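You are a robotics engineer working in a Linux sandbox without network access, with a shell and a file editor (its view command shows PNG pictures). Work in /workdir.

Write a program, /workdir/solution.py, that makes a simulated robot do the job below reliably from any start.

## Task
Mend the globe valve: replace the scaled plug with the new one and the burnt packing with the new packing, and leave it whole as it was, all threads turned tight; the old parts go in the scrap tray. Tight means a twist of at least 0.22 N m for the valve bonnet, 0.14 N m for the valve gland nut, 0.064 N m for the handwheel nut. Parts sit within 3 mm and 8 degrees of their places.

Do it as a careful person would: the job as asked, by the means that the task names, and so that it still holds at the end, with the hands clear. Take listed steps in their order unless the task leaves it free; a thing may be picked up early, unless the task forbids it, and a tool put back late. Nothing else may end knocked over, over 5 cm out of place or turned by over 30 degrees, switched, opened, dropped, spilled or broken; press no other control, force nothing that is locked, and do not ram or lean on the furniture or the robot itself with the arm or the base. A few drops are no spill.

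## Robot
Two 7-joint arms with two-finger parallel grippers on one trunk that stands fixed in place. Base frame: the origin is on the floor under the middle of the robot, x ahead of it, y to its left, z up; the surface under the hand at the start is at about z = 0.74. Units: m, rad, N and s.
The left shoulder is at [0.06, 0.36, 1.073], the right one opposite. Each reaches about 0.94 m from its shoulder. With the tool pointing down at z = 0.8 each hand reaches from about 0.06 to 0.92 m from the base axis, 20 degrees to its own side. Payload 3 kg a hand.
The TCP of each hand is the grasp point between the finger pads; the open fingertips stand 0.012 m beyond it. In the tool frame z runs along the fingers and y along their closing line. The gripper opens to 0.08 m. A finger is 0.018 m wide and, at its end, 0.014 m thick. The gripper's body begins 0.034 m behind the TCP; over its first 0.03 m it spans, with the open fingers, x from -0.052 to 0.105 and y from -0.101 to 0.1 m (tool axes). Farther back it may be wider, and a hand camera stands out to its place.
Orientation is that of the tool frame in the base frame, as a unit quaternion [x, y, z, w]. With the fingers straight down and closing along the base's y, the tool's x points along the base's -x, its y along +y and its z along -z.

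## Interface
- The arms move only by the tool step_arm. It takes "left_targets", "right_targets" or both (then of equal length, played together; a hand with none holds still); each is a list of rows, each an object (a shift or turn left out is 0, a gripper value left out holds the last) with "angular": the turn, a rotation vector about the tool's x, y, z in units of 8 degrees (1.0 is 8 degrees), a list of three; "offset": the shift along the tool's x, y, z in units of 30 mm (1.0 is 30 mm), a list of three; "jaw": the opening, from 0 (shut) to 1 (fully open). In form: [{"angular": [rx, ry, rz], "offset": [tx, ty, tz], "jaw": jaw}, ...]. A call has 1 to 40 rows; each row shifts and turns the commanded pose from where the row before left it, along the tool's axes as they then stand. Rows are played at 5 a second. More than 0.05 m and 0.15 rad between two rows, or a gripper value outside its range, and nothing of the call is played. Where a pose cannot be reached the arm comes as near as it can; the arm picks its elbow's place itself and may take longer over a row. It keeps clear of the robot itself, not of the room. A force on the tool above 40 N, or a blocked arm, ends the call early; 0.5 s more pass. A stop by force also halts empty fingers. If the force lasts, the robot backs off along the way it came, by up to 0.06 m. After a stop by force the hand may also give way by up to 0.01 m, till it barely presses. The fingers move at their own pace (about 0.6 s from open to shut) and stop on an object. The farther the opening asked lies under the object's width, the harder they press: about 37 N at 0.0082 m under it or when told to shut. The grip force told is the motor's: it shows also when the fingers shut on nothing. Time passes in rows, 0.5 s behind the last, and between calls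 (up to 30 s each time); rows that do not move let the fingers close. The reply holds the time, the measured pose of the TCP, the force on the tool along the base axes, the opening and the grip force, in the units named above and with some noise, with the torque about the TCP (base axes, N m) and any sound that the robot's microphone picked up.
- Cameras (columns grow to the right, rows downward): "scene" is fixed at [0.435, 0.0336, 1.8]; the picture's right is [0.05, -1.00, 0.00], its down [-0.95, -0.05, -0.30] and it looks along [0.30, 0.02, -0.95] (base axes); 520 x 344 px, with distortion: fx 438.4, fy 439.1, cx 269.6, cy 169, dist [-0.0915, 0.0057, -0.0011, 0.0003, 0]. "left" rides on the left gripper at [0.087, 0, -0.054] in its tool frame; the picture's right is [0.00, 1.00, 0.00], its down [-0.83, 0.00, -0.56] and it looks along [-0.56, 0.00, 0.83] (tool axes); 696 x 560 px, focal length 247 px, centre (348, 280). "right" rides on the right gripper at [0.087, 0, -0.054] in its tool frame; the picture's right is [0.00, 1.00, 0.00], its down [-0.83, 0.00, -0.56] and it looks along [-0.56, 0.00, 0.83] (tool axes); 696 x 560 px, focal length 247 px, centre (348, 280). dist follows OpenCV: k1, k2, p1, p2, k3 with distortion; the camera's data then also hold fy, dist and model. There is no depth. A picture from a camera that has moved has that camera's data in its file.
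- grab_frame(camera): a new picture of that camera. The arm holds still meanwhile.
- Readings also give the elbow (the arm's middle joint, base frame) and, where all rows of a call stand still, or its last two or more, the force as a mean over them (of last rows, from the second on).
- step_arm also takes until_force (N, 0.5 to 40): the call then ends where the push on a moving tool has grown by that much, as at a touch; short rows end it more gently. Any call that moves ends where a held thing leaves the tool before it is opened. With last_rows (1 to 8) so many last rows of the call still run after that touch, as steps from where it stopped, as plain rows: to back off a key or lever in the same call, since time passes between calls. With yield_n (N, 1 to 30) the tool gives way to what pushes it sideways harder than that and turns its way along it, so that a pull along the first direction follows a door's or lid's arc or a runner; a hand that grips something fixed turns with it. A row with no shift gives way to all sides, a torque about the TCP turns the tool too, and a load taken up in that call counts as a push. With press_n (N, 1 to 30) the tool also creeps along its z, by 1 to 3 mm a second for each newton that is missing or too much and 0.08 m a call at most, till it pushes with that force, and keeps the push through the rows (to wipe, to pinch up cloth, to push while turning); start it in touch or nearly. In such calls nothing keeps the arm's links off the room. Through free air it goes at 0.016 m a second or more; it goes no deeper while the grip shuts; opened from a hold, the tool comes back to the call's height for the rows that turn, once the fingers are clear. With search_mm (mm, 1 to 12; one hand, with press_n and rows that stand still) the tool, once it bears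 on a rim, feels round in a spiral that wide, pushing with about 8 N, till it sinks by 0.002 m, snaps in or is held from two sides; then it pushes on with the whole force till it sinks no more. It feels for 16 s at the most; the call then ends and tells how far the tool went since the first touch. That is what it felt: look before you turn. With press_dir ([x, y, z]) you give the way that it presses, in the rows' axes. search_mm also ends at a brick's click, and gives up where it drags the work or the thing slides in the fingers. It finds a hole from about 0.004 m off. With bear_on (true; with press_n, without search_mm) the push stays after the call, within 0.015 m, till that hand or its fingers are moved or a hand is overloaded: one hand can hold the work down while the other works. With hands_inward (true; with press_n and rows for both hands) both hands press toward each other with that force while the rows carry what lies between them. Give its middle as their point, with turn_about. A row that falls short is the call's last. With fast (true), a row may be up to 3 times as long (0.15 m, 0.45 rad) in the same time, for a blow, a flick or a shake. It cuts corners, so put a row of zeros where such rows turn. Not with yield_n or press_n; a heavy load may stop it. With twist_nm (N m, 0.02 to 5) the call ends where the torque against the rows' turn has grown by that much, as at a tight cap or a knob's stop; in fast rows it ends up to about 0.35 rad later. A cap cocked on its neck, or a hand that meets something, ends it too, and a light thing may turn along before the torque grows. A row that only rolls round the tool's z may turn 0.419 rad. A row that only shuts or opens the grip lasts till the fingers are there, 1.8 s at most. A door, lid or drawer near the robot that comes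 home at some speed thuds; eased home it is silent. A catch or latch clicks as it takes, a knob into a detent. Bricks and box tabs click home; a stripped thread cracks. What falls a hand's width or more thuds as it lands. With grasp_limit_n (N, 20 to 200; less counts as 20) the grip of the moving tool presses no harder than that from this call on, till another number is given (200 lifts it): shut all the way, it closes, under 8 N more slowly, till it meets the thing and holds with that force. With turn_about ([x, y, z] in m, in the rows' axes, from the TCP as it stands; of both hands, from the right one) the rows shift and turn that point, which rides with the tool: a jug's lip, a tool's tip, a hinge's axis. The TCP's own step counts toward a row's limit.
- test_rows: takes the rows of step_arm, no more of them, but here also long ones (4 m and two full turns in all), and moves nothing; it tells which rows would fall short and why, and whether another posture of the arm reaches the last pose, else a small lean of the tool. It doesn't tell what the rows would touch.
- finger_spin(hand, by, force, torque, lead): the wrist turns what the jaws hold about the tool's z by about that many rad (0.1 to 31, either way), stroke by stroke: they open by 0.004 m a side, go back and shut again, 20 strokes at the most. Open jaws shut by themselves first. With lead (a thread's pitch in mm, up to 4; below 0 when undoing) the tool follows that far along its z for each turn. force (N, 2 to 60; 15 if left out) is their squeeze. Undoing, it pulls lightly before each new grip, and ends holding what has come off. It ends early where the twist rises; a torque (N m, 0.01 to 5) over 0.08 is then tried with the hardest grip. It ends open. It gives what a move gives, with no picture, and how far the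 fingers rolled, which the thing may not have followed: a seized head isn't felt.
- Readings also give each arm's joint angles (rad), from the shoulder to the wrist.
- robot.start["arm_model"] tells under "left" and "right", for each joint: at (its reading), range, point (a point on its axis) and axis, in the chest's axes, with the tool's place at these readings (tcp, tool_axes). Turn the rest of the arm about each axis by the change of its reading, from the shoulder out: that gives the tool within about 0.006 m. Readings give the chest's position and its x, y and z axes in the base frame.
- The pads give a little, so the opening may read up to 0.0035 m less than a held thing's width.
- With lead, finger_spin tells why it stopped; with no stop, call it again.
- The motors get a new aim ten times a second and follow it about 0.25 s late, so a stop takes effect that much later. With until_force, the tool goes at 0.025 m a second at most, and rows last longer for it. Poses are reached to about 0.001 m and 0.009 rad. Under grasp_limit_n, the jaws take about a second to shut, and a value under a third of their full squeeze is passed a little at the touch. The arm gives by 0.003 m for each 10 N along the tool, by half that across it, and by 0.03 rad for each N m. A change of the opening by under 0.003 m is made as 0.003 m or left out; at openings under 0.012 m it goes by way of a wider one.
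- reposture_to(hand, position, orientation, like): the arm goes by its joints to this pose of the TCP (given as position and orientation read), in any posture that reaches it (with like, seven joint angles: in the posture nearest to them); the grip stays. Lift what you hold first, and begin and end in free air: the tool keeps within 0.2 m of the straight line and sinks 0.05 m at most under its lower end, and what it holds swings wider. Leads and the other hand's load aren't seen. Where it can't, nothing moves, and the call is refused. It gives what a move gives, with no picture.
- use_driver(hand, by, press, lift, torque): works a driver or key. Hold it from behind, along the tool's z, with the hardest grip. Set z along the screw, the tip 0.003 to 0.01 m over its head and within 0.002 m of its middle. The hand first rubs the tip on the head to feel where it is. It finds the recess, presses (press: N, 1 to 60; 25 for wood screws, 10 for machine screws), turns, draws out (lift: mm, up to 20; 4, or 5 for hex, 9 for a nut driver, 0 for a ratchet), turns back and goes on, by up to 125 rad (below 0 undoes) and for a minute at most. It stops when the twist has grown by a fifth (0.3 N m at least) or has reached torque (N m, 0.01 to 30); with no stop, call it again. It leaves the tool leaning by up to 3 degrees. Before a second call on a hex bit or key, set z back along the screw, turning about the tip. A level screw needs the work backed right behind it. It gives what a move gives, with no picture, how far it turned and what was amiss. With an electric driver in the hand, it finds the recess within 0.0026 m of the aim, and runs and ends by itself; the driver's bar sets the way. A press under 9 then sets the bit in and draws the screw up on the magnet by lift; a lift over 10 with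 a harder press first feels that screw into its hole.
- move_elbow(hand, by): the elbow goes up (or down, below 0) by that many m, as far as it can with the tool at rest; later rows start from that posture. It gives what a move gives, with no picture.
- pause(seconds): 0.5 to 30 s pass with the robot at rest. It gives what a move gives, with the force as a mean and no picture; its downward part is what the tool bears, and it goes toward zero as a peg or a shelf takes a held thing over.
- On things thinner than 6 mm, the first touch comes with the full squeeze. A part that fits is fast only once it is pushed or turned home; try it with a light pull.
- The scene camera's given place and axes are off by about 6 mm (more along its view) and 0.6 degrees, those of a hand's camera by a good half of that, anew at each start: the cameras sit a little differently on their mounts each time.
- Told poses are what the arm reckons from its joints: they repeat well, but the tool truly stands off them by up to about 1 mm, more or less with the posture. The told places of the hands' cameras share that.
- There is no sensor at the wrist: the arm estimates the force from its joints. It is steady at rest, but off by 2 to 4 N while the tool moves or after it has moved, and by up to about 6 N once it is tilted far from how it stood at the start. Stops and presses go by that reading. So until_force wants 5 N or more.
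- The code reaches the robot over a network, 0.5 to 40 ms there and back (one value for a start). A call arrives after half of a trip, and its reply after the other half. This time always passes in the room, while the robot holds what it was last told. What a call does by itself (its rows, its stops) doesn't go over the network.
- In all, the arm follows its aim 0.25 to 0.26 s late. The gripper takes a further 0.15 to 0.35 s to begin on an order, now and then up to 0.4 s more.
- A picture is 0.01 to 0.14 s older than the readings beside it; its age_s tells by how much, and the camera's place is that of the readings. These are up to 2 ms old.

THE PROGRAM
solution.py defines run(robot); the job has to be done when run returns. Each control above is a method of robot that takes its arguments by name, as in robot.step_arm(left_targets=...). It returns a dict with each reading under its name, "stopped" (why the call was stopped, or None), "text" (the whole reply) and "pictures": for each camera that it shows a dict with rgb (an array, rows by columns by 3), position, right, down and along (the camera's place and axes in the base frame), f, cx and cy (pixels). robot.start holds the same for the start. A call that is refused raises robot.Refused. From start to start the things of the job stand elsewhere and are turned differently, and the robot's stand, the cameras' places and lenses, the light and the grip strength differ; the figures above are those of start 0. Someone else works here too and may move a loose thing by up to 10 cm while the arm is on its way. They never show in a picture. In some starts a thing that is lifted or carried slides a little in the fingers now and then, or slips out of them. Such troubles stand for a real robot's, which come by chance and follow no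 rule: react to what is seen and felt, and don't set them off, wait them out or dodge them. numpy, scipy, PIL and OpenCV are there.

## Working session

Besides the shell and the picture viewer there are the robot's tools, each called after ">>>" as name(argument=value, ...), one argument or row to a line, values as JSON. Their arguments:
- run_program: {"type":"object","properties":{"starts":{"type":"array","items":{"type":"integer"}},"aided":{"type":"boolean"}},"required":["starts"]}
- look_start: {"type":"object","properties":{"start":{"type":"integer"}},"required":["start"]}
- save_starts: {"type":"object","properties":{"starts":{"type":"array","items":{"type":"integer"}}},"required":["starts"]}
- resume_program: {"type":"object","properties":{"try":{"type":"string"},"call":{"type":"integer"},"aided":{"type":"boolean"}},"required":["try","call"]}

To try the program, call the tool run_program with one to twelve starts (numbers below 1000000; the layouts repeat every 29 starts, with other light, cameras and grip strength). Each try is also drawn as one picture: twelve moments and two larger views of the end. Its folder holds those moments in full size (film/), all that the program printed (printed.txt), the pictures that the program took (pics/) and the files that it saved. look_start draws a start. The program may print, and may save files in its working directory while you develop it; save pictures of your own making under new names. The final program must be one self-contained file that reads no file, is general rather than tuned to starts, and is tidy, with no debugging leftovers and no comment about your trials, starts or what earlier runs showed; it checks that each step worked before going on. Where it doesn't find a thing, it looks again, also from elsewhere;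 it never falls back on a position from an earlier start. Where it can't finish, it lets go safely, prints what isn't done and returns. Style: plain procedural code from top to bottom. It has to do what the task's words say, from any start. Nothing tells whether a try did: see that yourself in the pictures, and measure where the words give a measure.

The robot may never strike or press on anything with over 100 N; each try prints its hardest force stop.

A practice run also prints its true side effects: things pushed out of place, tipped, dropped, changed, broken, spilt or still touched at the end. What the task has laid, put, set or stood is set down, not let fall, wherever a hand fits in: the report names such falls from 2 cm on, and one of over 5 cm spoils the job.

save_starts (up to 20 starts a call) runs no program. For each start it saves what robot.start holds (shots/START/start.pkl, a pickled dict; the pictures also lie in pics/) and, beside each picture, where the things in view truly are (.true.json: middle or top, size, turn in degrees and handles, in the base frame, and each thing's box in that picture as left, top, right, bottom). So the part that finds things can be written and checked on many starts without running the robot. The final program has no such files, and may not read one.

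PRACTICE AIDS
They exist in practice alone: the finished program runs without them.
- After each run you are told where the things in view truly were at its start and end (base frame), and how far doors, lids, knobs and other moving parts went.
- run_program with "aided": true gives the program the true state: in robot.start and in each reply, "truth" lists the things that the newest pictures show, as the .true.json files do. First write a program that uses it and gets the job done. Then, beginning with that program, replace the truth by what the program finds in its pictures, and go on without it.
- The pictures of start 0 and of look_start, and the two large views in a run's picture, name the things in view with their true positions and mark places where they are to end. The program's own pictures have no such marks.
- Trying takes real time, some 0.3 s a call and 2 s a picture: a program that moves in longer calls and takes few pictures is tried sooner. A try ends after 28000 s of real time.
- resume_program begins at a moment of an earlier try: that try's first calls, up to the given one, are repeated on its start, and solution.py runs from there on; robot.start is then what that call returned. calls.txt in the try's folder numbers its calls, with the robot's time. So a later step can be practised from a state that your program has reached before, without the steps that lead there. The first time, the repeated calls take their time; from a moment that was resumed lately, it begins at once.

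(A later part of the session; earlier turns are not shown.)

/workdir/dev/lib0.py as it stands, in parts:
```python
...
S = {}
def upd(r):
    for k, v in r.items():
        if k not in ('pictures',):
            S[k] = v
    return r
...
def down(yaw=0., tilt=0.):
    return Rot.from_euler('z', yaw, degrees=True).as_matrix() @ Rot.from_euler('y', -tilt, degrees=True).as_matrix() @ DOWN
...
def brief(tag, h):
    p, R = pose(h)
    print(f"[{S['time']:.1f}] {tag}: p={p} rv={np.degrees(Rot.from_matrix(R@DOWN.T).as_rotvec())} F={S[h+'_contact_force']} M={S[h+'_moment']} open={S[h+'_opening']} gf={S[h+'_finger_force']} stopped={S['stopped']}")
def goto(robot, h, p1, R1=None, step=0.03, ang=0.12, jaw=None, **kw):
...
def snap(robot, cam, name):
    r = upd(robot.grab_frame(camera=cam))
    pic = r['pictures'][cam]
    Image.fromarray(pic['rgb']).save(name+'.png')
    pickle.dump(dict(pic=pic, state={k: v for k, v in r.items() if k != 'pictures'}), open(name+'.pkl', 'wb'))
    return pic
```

View /workdir/pics/poster0.png

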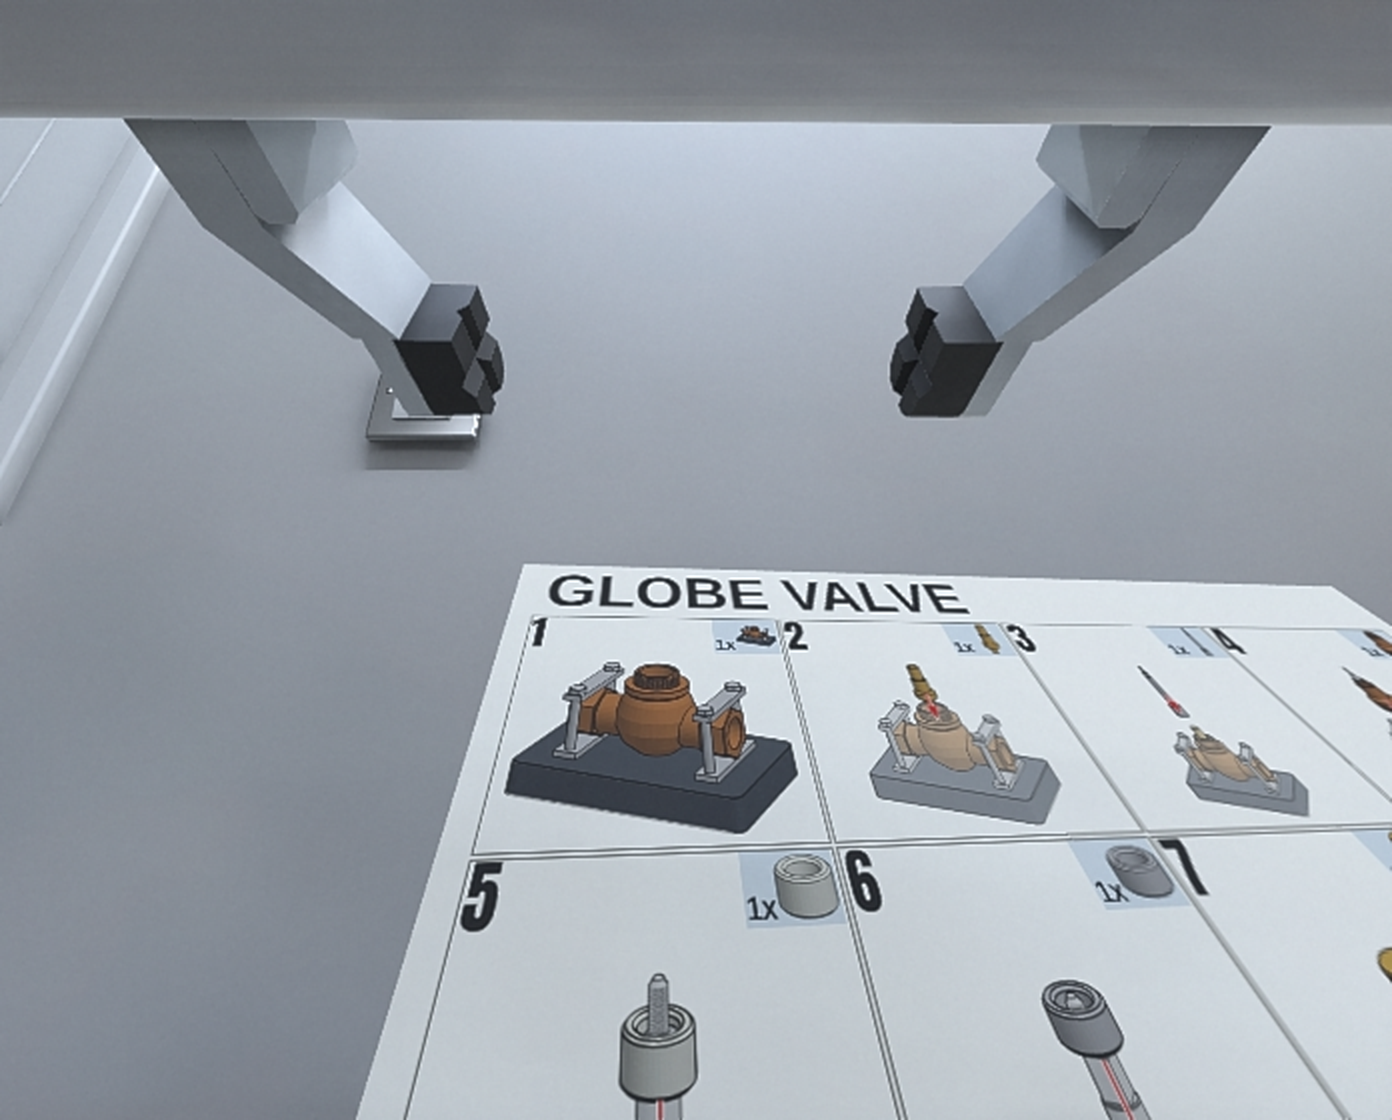

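View /workdir/pics/poster2.png

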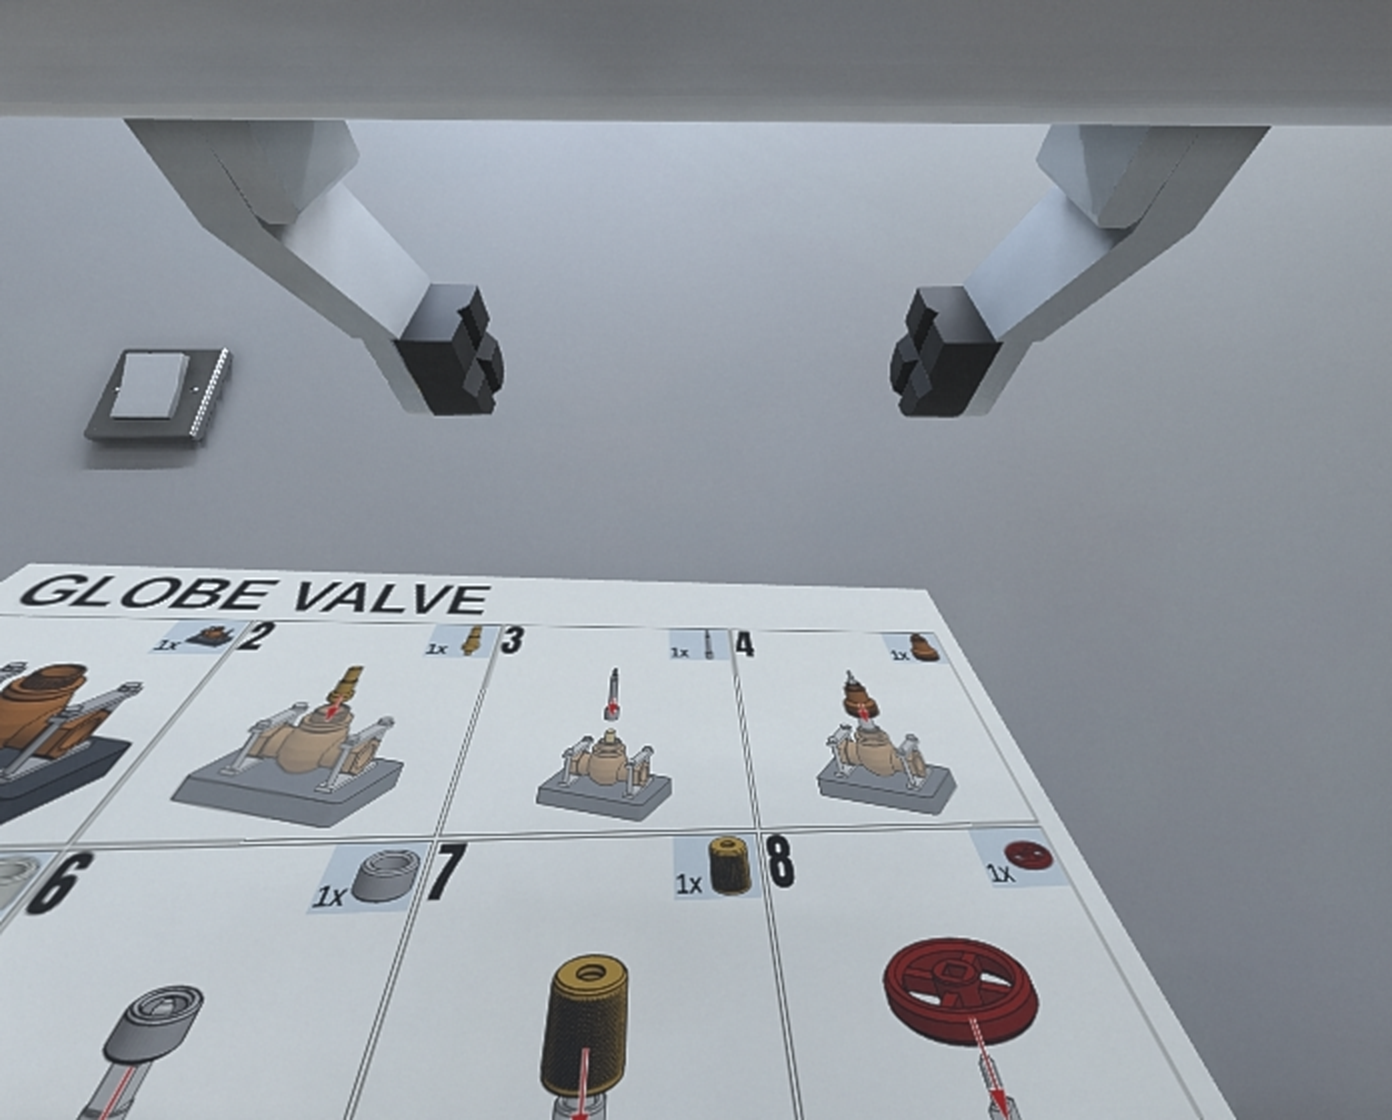

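View /workdir/pics/valve.png

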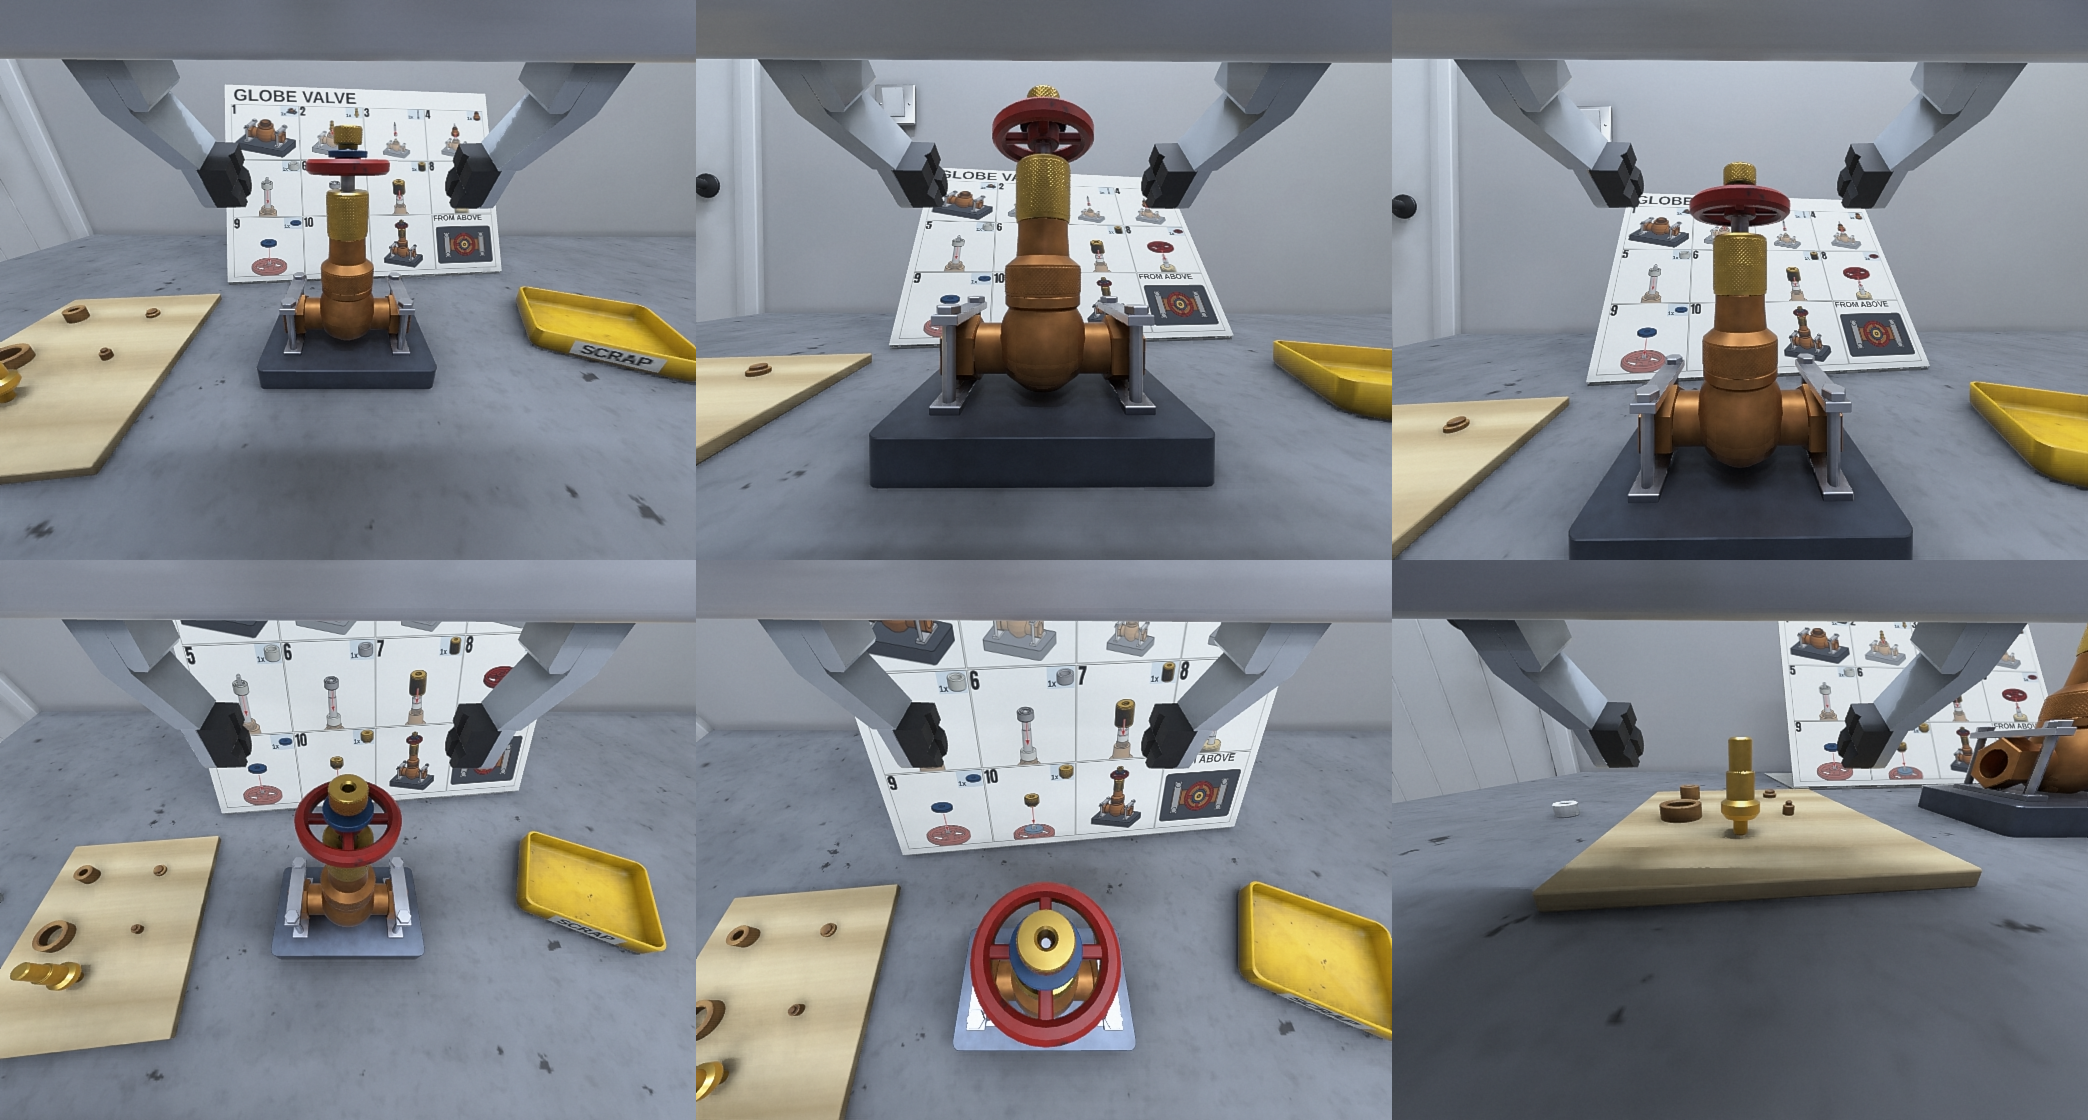

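View /workdir/pics/board.png

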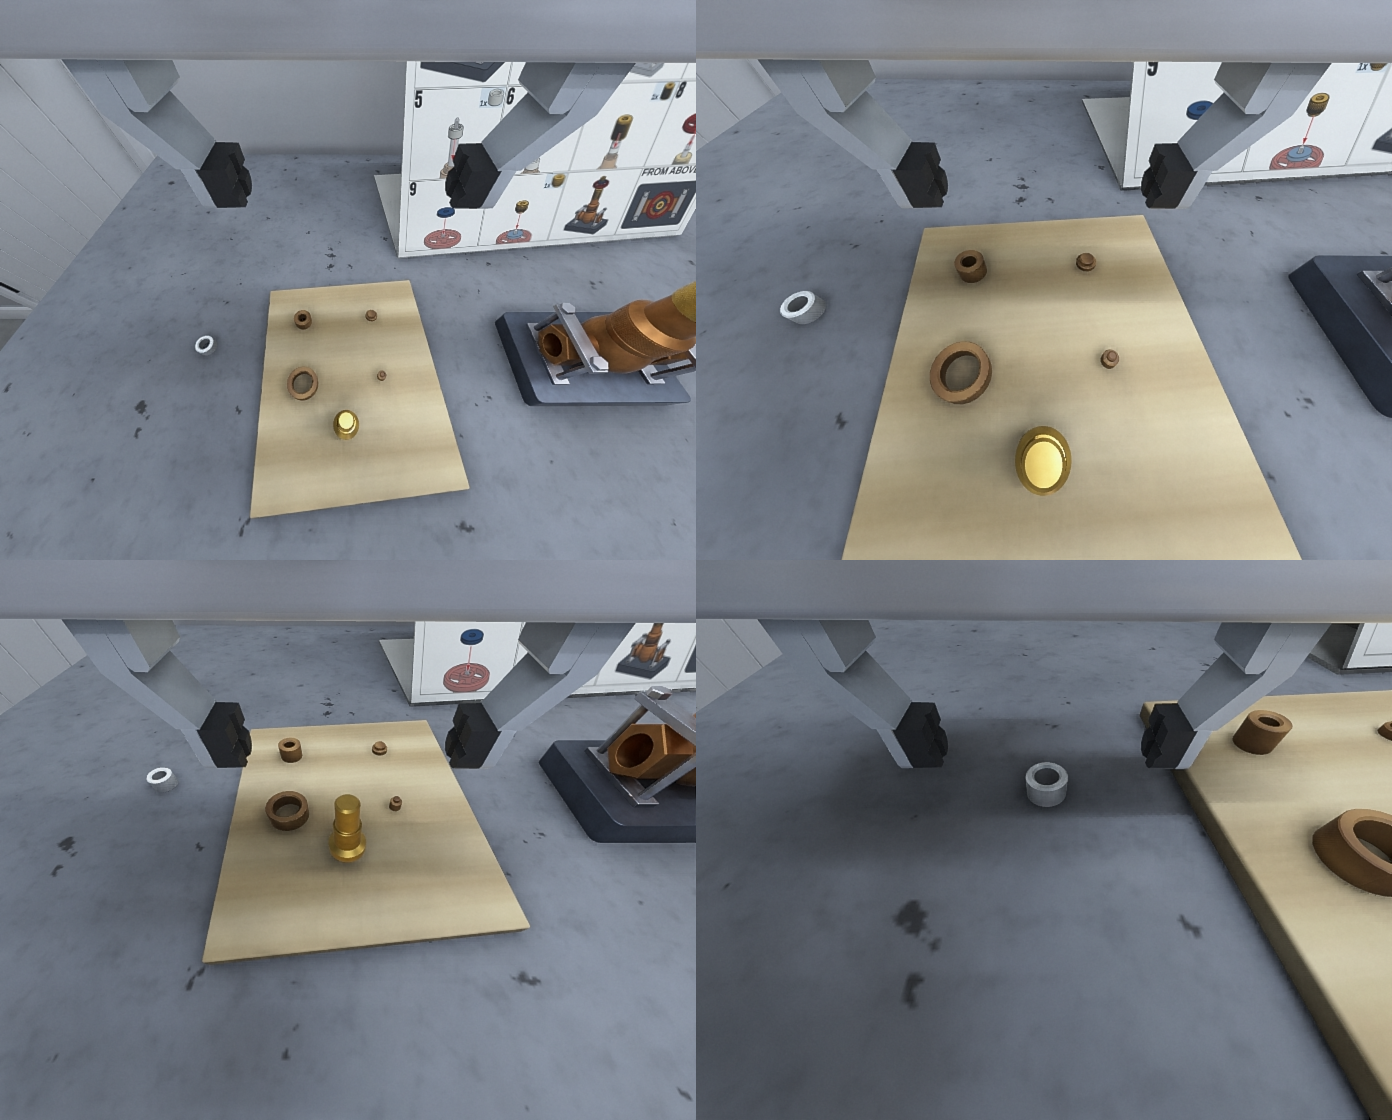

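```bash
cd /workdir && cat >> dev/lib0.py <<'EOF'
def hold(robot, h, jaw=None, n=1, **kw):
    row = {} if jaw is None else {'jaw': float(np.clip(jaw/0.08, 0, 1))}
    r = upd(robot.step_arm(**{h+'_targets': [row]*n}, **kw))
    brief(f'hold {jaw} {kw}', h)
    extra(r)
    return r
KNOWN = ('time','left_','right_','chest')
def extra(r):
    for l in r['text'].split('\n'):
        if not l.startswith(KNOWN): print('     |', l)
def spin(robot, h, **kw):
    r = upd(robot.finger_spin(hand=h, **kw))
    brief(f'spin {kw}', h); extra(r)
    return r
def truth(robot, cam='scene', skip=('globe scrap','scrap tray','valve spares board','globe valve body','globe valve leaflet')):
    for t in S.get('truth', []):
        if t['name'] not in skip: print('     T', t['name'], t.get('centre'), t['size'], t['yaw'], t.get('tilt'), t.get('foot_top_z'))
def camlook(target, az, el, dist):
    """tool pose whose camera looks at target from azimuth az (view direction), el degrees downward"""
    R = down(az, 56 - el)
    along = R @ np.array([-0.56, 0, 0.83])
    cam = np.array(target) - dist*along
    return cam - R @ np.array([0.087, 0, -0.054]), R
EOF
cat dev/lib0.py > solution.py && cat >> solution.py <<'EOF'
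def run(robot):
    upd(robot.start)
    x, y = 0.635, -0.02
    h = 'right'
    goto(robot, 'left', *camlook([x, y, 0.88], -60, 5, 0.25))
    goto(robot, h, [x, y, 0.97], down(), jaw=0.4)
    goto(robot, h, [x, y, 0.923], down(), step=0.01)
    snap(robot, h, 'a0'); snap(robot, 'left', 'a0l')
    hold(robot, h, 0.0)
    snap(robot, h, 'a1')
    r = spin(robot, h, by=-20, force=30, lead=-1.0, torque=0.3)
    print(r.keys())
    snap(robot, h, 'a2'); snap(robot, 'left', 'a2l'); truth(robot)
EOF
```

```text
(no output)
```

>>> run_program(
  starts=[1],
  aided=true,
)

```text
start 1: the program ran to its end; ended at 76 s after 10 calls; force stops 0; side effects: none; picture: runs/004_start1/film.png
truly, at the start (base frame, m): new plug middle [0.574, 0.22, 0.774], turned 75.0 degrees; new packing middle [0.648, 0.367, 0.745], turned 31.0 degrees; red handwheel middle [0.635, -0.02, 0.9], turned -90.0 degrees; wheel washer middle [0.635, -0.02, 0.907], turned -90.0 degrees; valve bonnet middle [0.635, -0.02, 0.836], turned -90.0 degrees; valve gland nut middle [0.635, -0.02, 0.868], turned -90.0 degrees; handwheel nut middle [0.635, -0.02, 0.916], turned -90.0 degrees; globe scrap top [0.661, -0.273, 0.744], turned -114.0 degrees; scrap tray middle [0.661, -0.273, 0.751], turned -114.0 degrees; valve spares board middle [0.622, 0.217, 0.75], turned -85.0 degrees; globe valve body middle [0.635, -0.02, 0.781], turned -90.0 degrees
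truly, at the end (base frame, m): valve spindle middle [0.635, -0.02, 0.87], turned 159.0 degrees; red handwheel middle [0.635, -0.02, 0.9], turned 159.0 degrees; wheel washer middle [0.635, -0.02, 0.907], turned 159.0 degrees; valve bonnet middle [0.635, -0.02, 0.836], turned -90.0 degrees; valve gland nut middle [0.635, -0.02, 0.868], turned -90.0 degrees; handwheel nut middle [0.635, -0.02, 0.916], turned 159.0 degrees; globe scrap top [0.661, -0.273, 0.744], turned -114.0 degrees; globe valve body middle [0.635, -0.02, 0.781], turned -90.0 degrees; valve spares board middle [0.622, 0.217, 0.75], turned -85.0 degrees; globe valve leaflet middle [0.886, -0.049, 0.873], turned -84.0 degrees; scrap tray middle [0.661, -0.273, 0.751], turned -114.0 degrees
[3.0] goto [0.5587 0.1122 0.9354]: p=[0.5589 0.1123 0.9355] rv=[-26.4924 -46.176  -56.3273] F=[0.2, -1.3, -2.6] M=[0.0, -0.07, -0.06] open=0.08 gf=0.0 stopped=None
[5.7] goto [ 0.635 -0.02   0.97 ]: p=[ 0.6352 -0.0195  0.9704] rv=[-0.1146  0.1146  0.1146] F=[-0.9, -0.8, 0.1] M=[0.03, -0.26, -0.12] open=0.0317 gf=0.0 stopped=None
[7.2] goto [ 0.635 -0.02   0.923]: p=[ 0.6354 -0.0205  0.9229] rv=[0.     0.1146 0.    ] F=[0.3, -0.6, 1.1] M=[0.06, -0.08, -0.11] open=0.0317 gf=0.1 stopped=None
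[9.0] hold 0.0 {}: p=[ 0.6354 -0.0208  0.9224] rv=[-0.1146  0.1146  0.    ] F=[0.0, -1.1, 1.1] M=[0.0, -0.1, -0.1] open=0.016 gf=37.8 stopped=None
     | right joints allow a turn about the tool's z of: [1.571, -4.712]
[76.0] spin {'by': -20, 'force': 30, 'lead': -1.0, 'torque': 0.3}: p=[ 0.6352 -0.0198  0.9243] rv=[   0.8064    0.1344 -110.2022] F=[-0.2, 0.1, 0.6] M=[-0.07, 0.01, -0.12] open=0.0262 gf=0.2 stopped=None
     | fingers rolled: -16.93
     | strokes: 6
dict_keys(['stopped', 'text', 'time', 'left_position', 'left_orientation', 'left_contact_force', 'left_mean force', 'left_moment', 'left_opening', 'left_finger_force', 'left_joint angles', 'left_elbow', 'right_position', 'right_orientation', 'right_contact_force', 'right_mean force', 'right_moment', 'right_opening', 'right_finger_force', 'right_joint angles', 'right_elbow', 'chest position', 'chest axes', 'fingers rolled', 'strokes', 'truth', 'pictures'])
     T new plug [0.574, 0.22, 0.774] [0.021, 0.021, 0.05] 75.0 0 [0.749, 0.799]
     T new packing [0.648, 0.367, 0.745] [0.017, 0.017, 0.011] 31.0 0 [0.74, 0.751]
     T valve spindle [0.635, -0.02, 0.87] [0.018, 0.018, 0.092] 159.0 0 [0.824, 0.916]
     T red handwheel [0.635, -0.02, 0.9] [0.054, 0.054, 0.01] 159.0 0 [0.895, 0.905]
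     T wheel washer [0.635, -0.02, 0.907] [0.025, 0.025, 0.004] 159.0 0 [0.905, 0.909]
     T valve bonnet [0.635, -0.02, 0.836] [0.041, 0.041, 0.048] -90.0 0 [0.812, 0.86]
     T valve gland nut [0.635, -0.02, 0.868] [0.029, 0.029, 0.032] -90.0 0 [0.852, 0.884]
     T handwheel nut [0.635, -0.02, 0.916] [0.017, 0.017, 0.013] 159.0 0 [0.909, 0.923]
```

```bash
cd /workdir && cat > dev/mont.py <<'EOF'
import sys
from PIL import Image, ImageDraw
# usage: mont.py dir cols scale name[:x0,y0,x1,y1] ...   (pictures are turned by 180 degrees unless the name ends in !)
d=sys.argv[1]; cols=int(sys.argv[2]); sc=float(sys.argv[3])
ims=[]
for a in sys.argv[4:]:
    n,*c=a.split(':')
    rot=not n.endswith('!'); n=n.rstrip('!')
    im=Image.open(f'{d}/{n}.png').convert('RGB')
    if rot: im=im.rotate(180)
    if c: im=im.crop(tuple(map(int,c[0].split(','))))
    im=im.resize((int(im.width*sc),int(im.height*sc)),Image.LANCZOS)
    ImageDraw.Draw(im).text((3,3),n,fill=(255,255,0))
    ims.append(im)
w=max(i.width for i in ims); h=max(i.height for i in ims)
W=Image.new('RGB',(w*cols,h*((len(ims)+cols-1)//cols)))
for i,im in enumerate(ims): W.paste(im,(w*(i%cols),h*(i//cols)))
W.save('/workdir/pics/m.png')
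EOF
python3 dev/mont.py runs/004_start1 2 1 a0 a0l a1 a2l
```

```text
(no output)
```

View /workdir/pics/m.png

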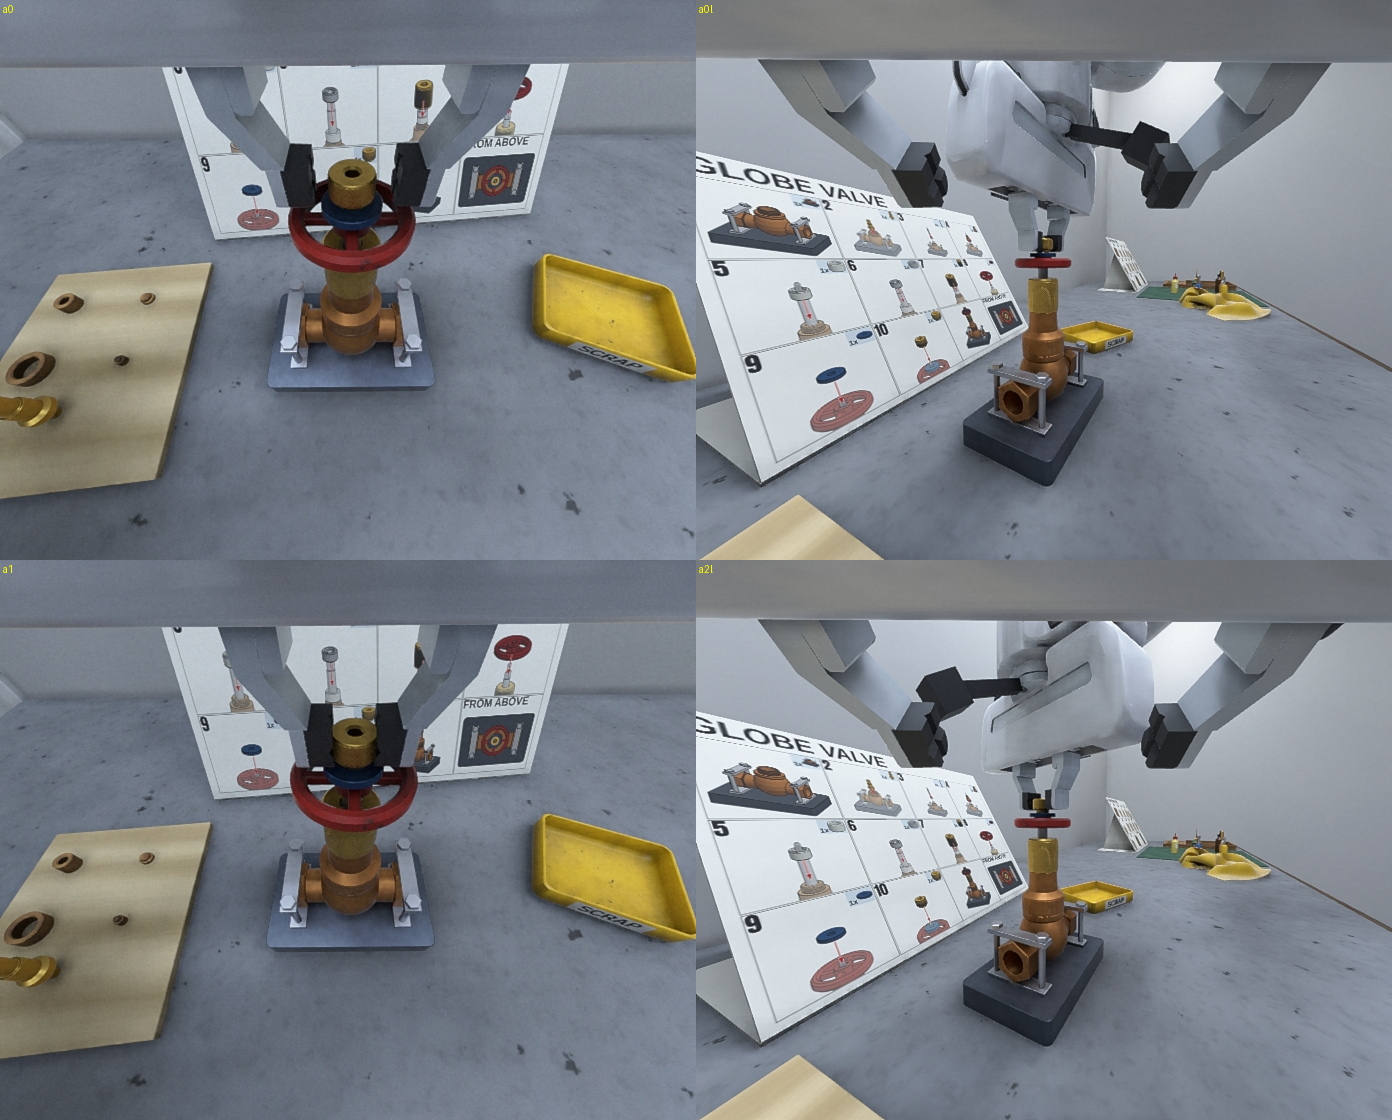

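```bash
cd /workdir && cat dev/lib0.py > solution.py && cat >> solution.py <<'EOF'
def run(robot):
    upd(robot.start)
    x, y = 0.635, -0.02
    h = 'right'
    R = down(-35, 90)
    W = np.array([x, y, 0.897])
    goto(robot, 'left', W - 0.08*R[:, 2], R)
    snap(robot, 'left', 'b0l')
    goto(robot, 'left', W - 0.003*R[:, 2], R, step=0.01, until_force=8)
    print(S['left_joint angles'])
    hold(robot, 'left', 0.0)
    snap(robot, 'left', 'b1l')
    goto(robot, h, *camlook([x, y, 0.86], 60, 15, 0.28))
    snap(robot, h, 'b1')
    goto(robot, h, [x-0.03, y-0.08, 1.02], down(), jaw=0.4)
    goto(robot, h, [x, y, 0.97], down(), jaw=0.4)
    goto(robot, h, [x, y, 0.923], down(), step=0.01)
    snap(robot, h, 'b2'); snap(robot, 'scene', 'b2s')
    hold(robot, h, 0.0)
    for i in range(4):
        r = spin(robot, h, by=-6.3, force=30, lead=-1.0, torque=0.3)
        brief('left', 'left')
        snap(robot, h, f'b3{i}'); truth(robot)
        if S[h+'_finger_force'] > 5: break
    snap(robot, 'left', 'b4l')
EOF
```

```text
(no output)
```

>>> run_program(
  starts=[1],
  aided=true,
)

```text
start 1: the program ran to its end; ended at 145 s after 22 calls; force stops 0; side effects: none; picture: runs/005_start1/film.png
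truly, at the start (base frame, m): new plug middle [0.574, 0.22, 0.774], turned 75.0 degrees; new packing middle [0.648, 0.367, 0.745], turned 31.0 degrees; red handwheel middle [0.635, -0.02, 0.9], turned -90.0 degrees; wheel washer middle [0.635, -0.02, 0.907], turned -90.0 degrees; valve bonnet middle [0.635, -0.02, 0.836], turned -90.0 degrees; valve gland nut middle [0.635, -0.02, 0.868], turned -90.0 degrees; handwheel nut middle [0.635, -0.02, 0.916], turned -90.0 degrees; globe scrap top [0.661, -0.273, 0.744], turned -114.0 degrees; scrap tray middle [0.661, -0.273, 0.751], turned -114.0 degrees; valve spares board middle [0.622, 0.217, 0.75], turned -85.0 degrees; globe valve body middle [0.635, -0.02, 0.781], turned -90.0 degrees
truly, at the end (base frame, m): new plug middle [0.574, 0.22, 0.774], turned 75.0 degrees; valve spindle middle [0.635, -0.02, 0.87], turned -87.0 degrees; red handwheel middle [0.635, -0.02, 0.9], turned -87.0 degrees; wheel washer middle [0.635, -0.02, 0.907], turned -87.0 degrees; valve bonnet middle [0.635, -0.02, 0.836], turned -90.0 degrees; valve gland nut middle [0.635, -0.02, 0.868], turned -90.0 degrees; handwheel nut middle [0.635, -0.02, 0.916], turned -87.0 degrees; globe scrap top [0.661, -0.273, 0.744], turned -114.0 degrees; globe valve body middle [0.635, -0.02, 0.781], turned -90.0 degrees; globe valve leaflet middle [0.886, -0.049, 0.873], turned -84.0 degrees; valve spares board middle [0.622, 0.217, 0.75], turned -85.0 degrees; scrap tray middle [0.661, -0.273, 0.751], turned -114.0 degrees
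-0.02, 0.87] [0.018, 0.018, 0.092] -89.0 0 [0.824, 0.915]
     T red handwheel [0.635, -0.02, 0.9] [0.054, 0.054, 0.01] -89.0 0 [0.895, 0.905]
     T wheel washer [0.635, -0.021, 0.907] [0.025, 0.025, 0.004] -89.0 0 [0.905, 0.909]
     T valve bonnet [0.635, -0.02, 0.836] [0.041, 0.041, 0.048] -90.0 0 [0.812, 0.86]
     T valve gland nut [0.635, -0.02, 0.868] [0.029, 0.029, 0.032] -90.0 0 [0.852, 0.884]
     T handwheel nut [0.635, -0.02, 0.916] [0.017, 0.017, 0.013] -89.0 0 [0.909, 0.922]
[111.1] spin {'by': -6.3, 'force': 30, 'lead': -1.0, 'torque': 0.3}: p=[ 0.6355 -0.0203  0.9249] rv=[   0.1774    0.1774 -177.3647] F=[-0.4, -0.1, 0.7] M=[-0.1, -0.02, -0.3] open=0.0262 gf=0.0 stopped=None
     | fingers rolled: -6.301
     | strokes: 3
[111.1] left: p=[0.5864 0.1013 1.0072] rv=[-16.9969 -53.1452 -17.2363] F=[0.2, -1.0, -4.0] M=[-0.03, -0.3, -0.03] open=0.0 gf=27.2 stopped=None
     T new plug [0.574, 0.22, 0.774] [0.021, 0.021, 0.05] 75.0 0 [0.749, 0.799]
     T valve spindle [0.635, -0.02, 0.87] [0.018, 0.018, 0.092] -88.0 0 [0.824, 0.915]
     T red handwheel [0.635, -0.02, 0.9] [0.054, 0.054, 0.01] -88.0 0 [0.895, 0.905]
     T wheel washer [0.635, -0.021, 0.907] [0.025, 0.025, 0.004] -88.0 0 [0.905, 0.909]
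     T valve bonnet [0.635, -0.02, 0.836] [0.041, 0.041, 0.048] -90.0 0 [0.812, 0.86]
     T valve gland nut [0.635, -0.02, 0.868] [0.029, 0.029, 0.032] -90.0 0 [0.852, 0.884]
     T handwheel nut [0.635, -0.02, 0.916] [0.017, 0.017, 0.013] -88.0 0 [0.909, 0.922]
[145.0] spin {'by': -6.3, 'force': 30, 'lead': -1.0, 'torque': 0.3}: p=[ 0.635  -0.0205  0.9254] rv=[   0.7037    0.7037 -175.7551] F=[0.1, 0.0, 0.1] M=[-0.12, -0.14, -0.18] open=0.0262 gf=0.2 stopped=None
     | fingers rolled: -6.301
     | strokes: 3
[145.0] left: p=[0.5864 0.1013 1.0072] rv=[-16.9969 -53.1452 -17.2363] F=[-0.1, -1.0, -4.2] M=[-0.06, -0.37, -0.01] open=0.0 gf=27.2 stopped=None
     T new plug [0.574, 0.22, 0.774] [0.021, 0.021, 0.05] 75.0 0 [0.749, 0.799]
     T valve spindle [0.635, -0.02, 0.87] [0.018, 0.018, 0.092] -87.0 0 [0.824, 0.915]
     T red handwheel [0.635, -0.02, 0.9] [0.054, 0.054, 0.01] -87.0 0 [0.895, 0.905]
     T wheel washer [0.635, -0.02, 0.907] [0.025, 0.025, 0.004] -87.0 0 [0.905, 0.909]
     T valve bonnet [0.635, -0.02, 0.836] [0.041, 0.041, 0.048] -90.0 0 [0.812, 0.86]
     T valve gland nut [0.635, -0.02, 0.868] [0.029, 0.029, 0.032] -90.0 0 [0.852, 0.884]
     T handwheel nut [0.635, -0.02, 0.916] [0.017, 0.017, 0.013] -87.0 0 [0.909, 0.922]
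```

```bash
cd /workdir && head -20 runs/005_start1/printed.txt
```

```text
[5.4] goto [0.5695 0.0259 0.897 ]: p=[0.5852 0.1024 1.0072] rv=[-16.8788 -53.1504 -17.238 ] F=[0.9, -1.2, -2.2] M=[0.06, -0.14, 0.19] open=0.08 gf=0.0 stopped=None
[6.3] goto [ 0.6325 -0.0183  0.897 ]: p=[0.586  0.1021 1.007 ] rv=[-16.8788 -53.1504 -17.238 ] F=[0.7, -1.0, -1.9] M=[0.03, -0.1, 0.22] open=0.08 gf=0.1 stopped=None
[2.871, -0.239, -2.34, 2.546, 0.248, -0.569, -0.183]
[7.7] hold 0.0 {}: p=[0.5864 0.1013 1.0072] rv=[-16.9969 -53.1452 -17.2363] F=[0.9, -1.6, -1.9] M=[0.16, -0.12, 0.19] open=0.0 gf=27.0 stopped=None
     | left joints allow a turn about the tool's z of: [3.316, -2.269]
[10.6] goto [ 0.5501 -0.167   0.9488]: p=[ 0.5499 -0.1676  0.9495] rv=[ 21.533  -37.438   57.2582] F=[-2.4, -1.5, 1.4] M=[0.26, -0.29, -0.07] open=0.08 gf=0.1 stopped=None
[13.7] goto [ 0.605 -0.1    1.02 ]: p=[ 0.6052 -0.0995  1.0189] rv=[-0.4584 -0.1146 -0.1146] F=[0.2, -0.4, 0.4] M=[-0.04, 0.01, 0.01] open=0.0317 gf=0.0 stopped=None
[15.0] goto [ 0.635 -0.02   0.97 ]: p=[ 0.6342 -0.0197  0.9704] rv=[-0.1146  0.3438 -0.1146] F=[-1.0, 0.7, 1.5] M=[-0.12, -0.29, -0.07] open=0.0317 gf=0.0 stopped=None
[16.5] goto [ 0.635 -0.02   0.923]: p=[ 0.6356 -0.0198  0.9228] rv=[ 0.2292 -0.1146 -0.1146] F=[-0.2, -1.3, 1.7] M=[0.21, -0.26, -0.18] open=0.0317 gf=0.0 stopped=None
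[17.9] hold 0.0 {}: p=[ 0.6356 -0.0198  0.9227] rv=[ 0.1146 -0.1146 -0.1146] F=[-0.3, -1.1, 1.4] M=[0.18, -0.27, -0.17] open=0.016 gf=37.9 stopped=None
     | right joints allow a turn about the tool's z of: [2.094, -4.712]
[51.0] spin {'by': -6.3, 'force': 30, 'lead': -1.0, 'torque': 0.3}: p=[ 0.6352 -0.0199  0.9236] rv=[-0.1146  0.      1.0313] F=[-0.3, 0.3, 0.6] M=[-0.01, -0.08, -0.23] open=0.0262 gf=0.1 stopped=None
     | fingers rolled: -6.301
     | strokes: 3
[51.0] left: p=[0.5864 0.1013 1.0072] rv=[-16.9969 -53.1452 -17.2363] F=[-1.3, -0.9, -3.2] M=[0.08, -0.28, 0.09] open=0.0 gf=27.5 stopped=None
     T new plug [0.574, 0.22, 0.774] [0.021, 0.021, 0.05] 75.0 0 [0.749, 0.799]
     T valve spindle [0.635, -0.02, 0.87] [0.018, 0.018, 0.092] -90.0 0 [0.824, 0.915]
     T red handwheel [0.635, -0.021, 0.9] [0.054, 0.054, 0.01] -90.0 0 [0.895, 0.905]
     T wheel washer [0.635, -0.021, 0.907] [0.025, 0.025, 0.004] -90.0 0 [0.905, 0.909]
     T valve bonnet [0.635, -0.02, 0.836] [0.041, 0.041, 0.048] -90.0 0 [0.812, 0.86]
```

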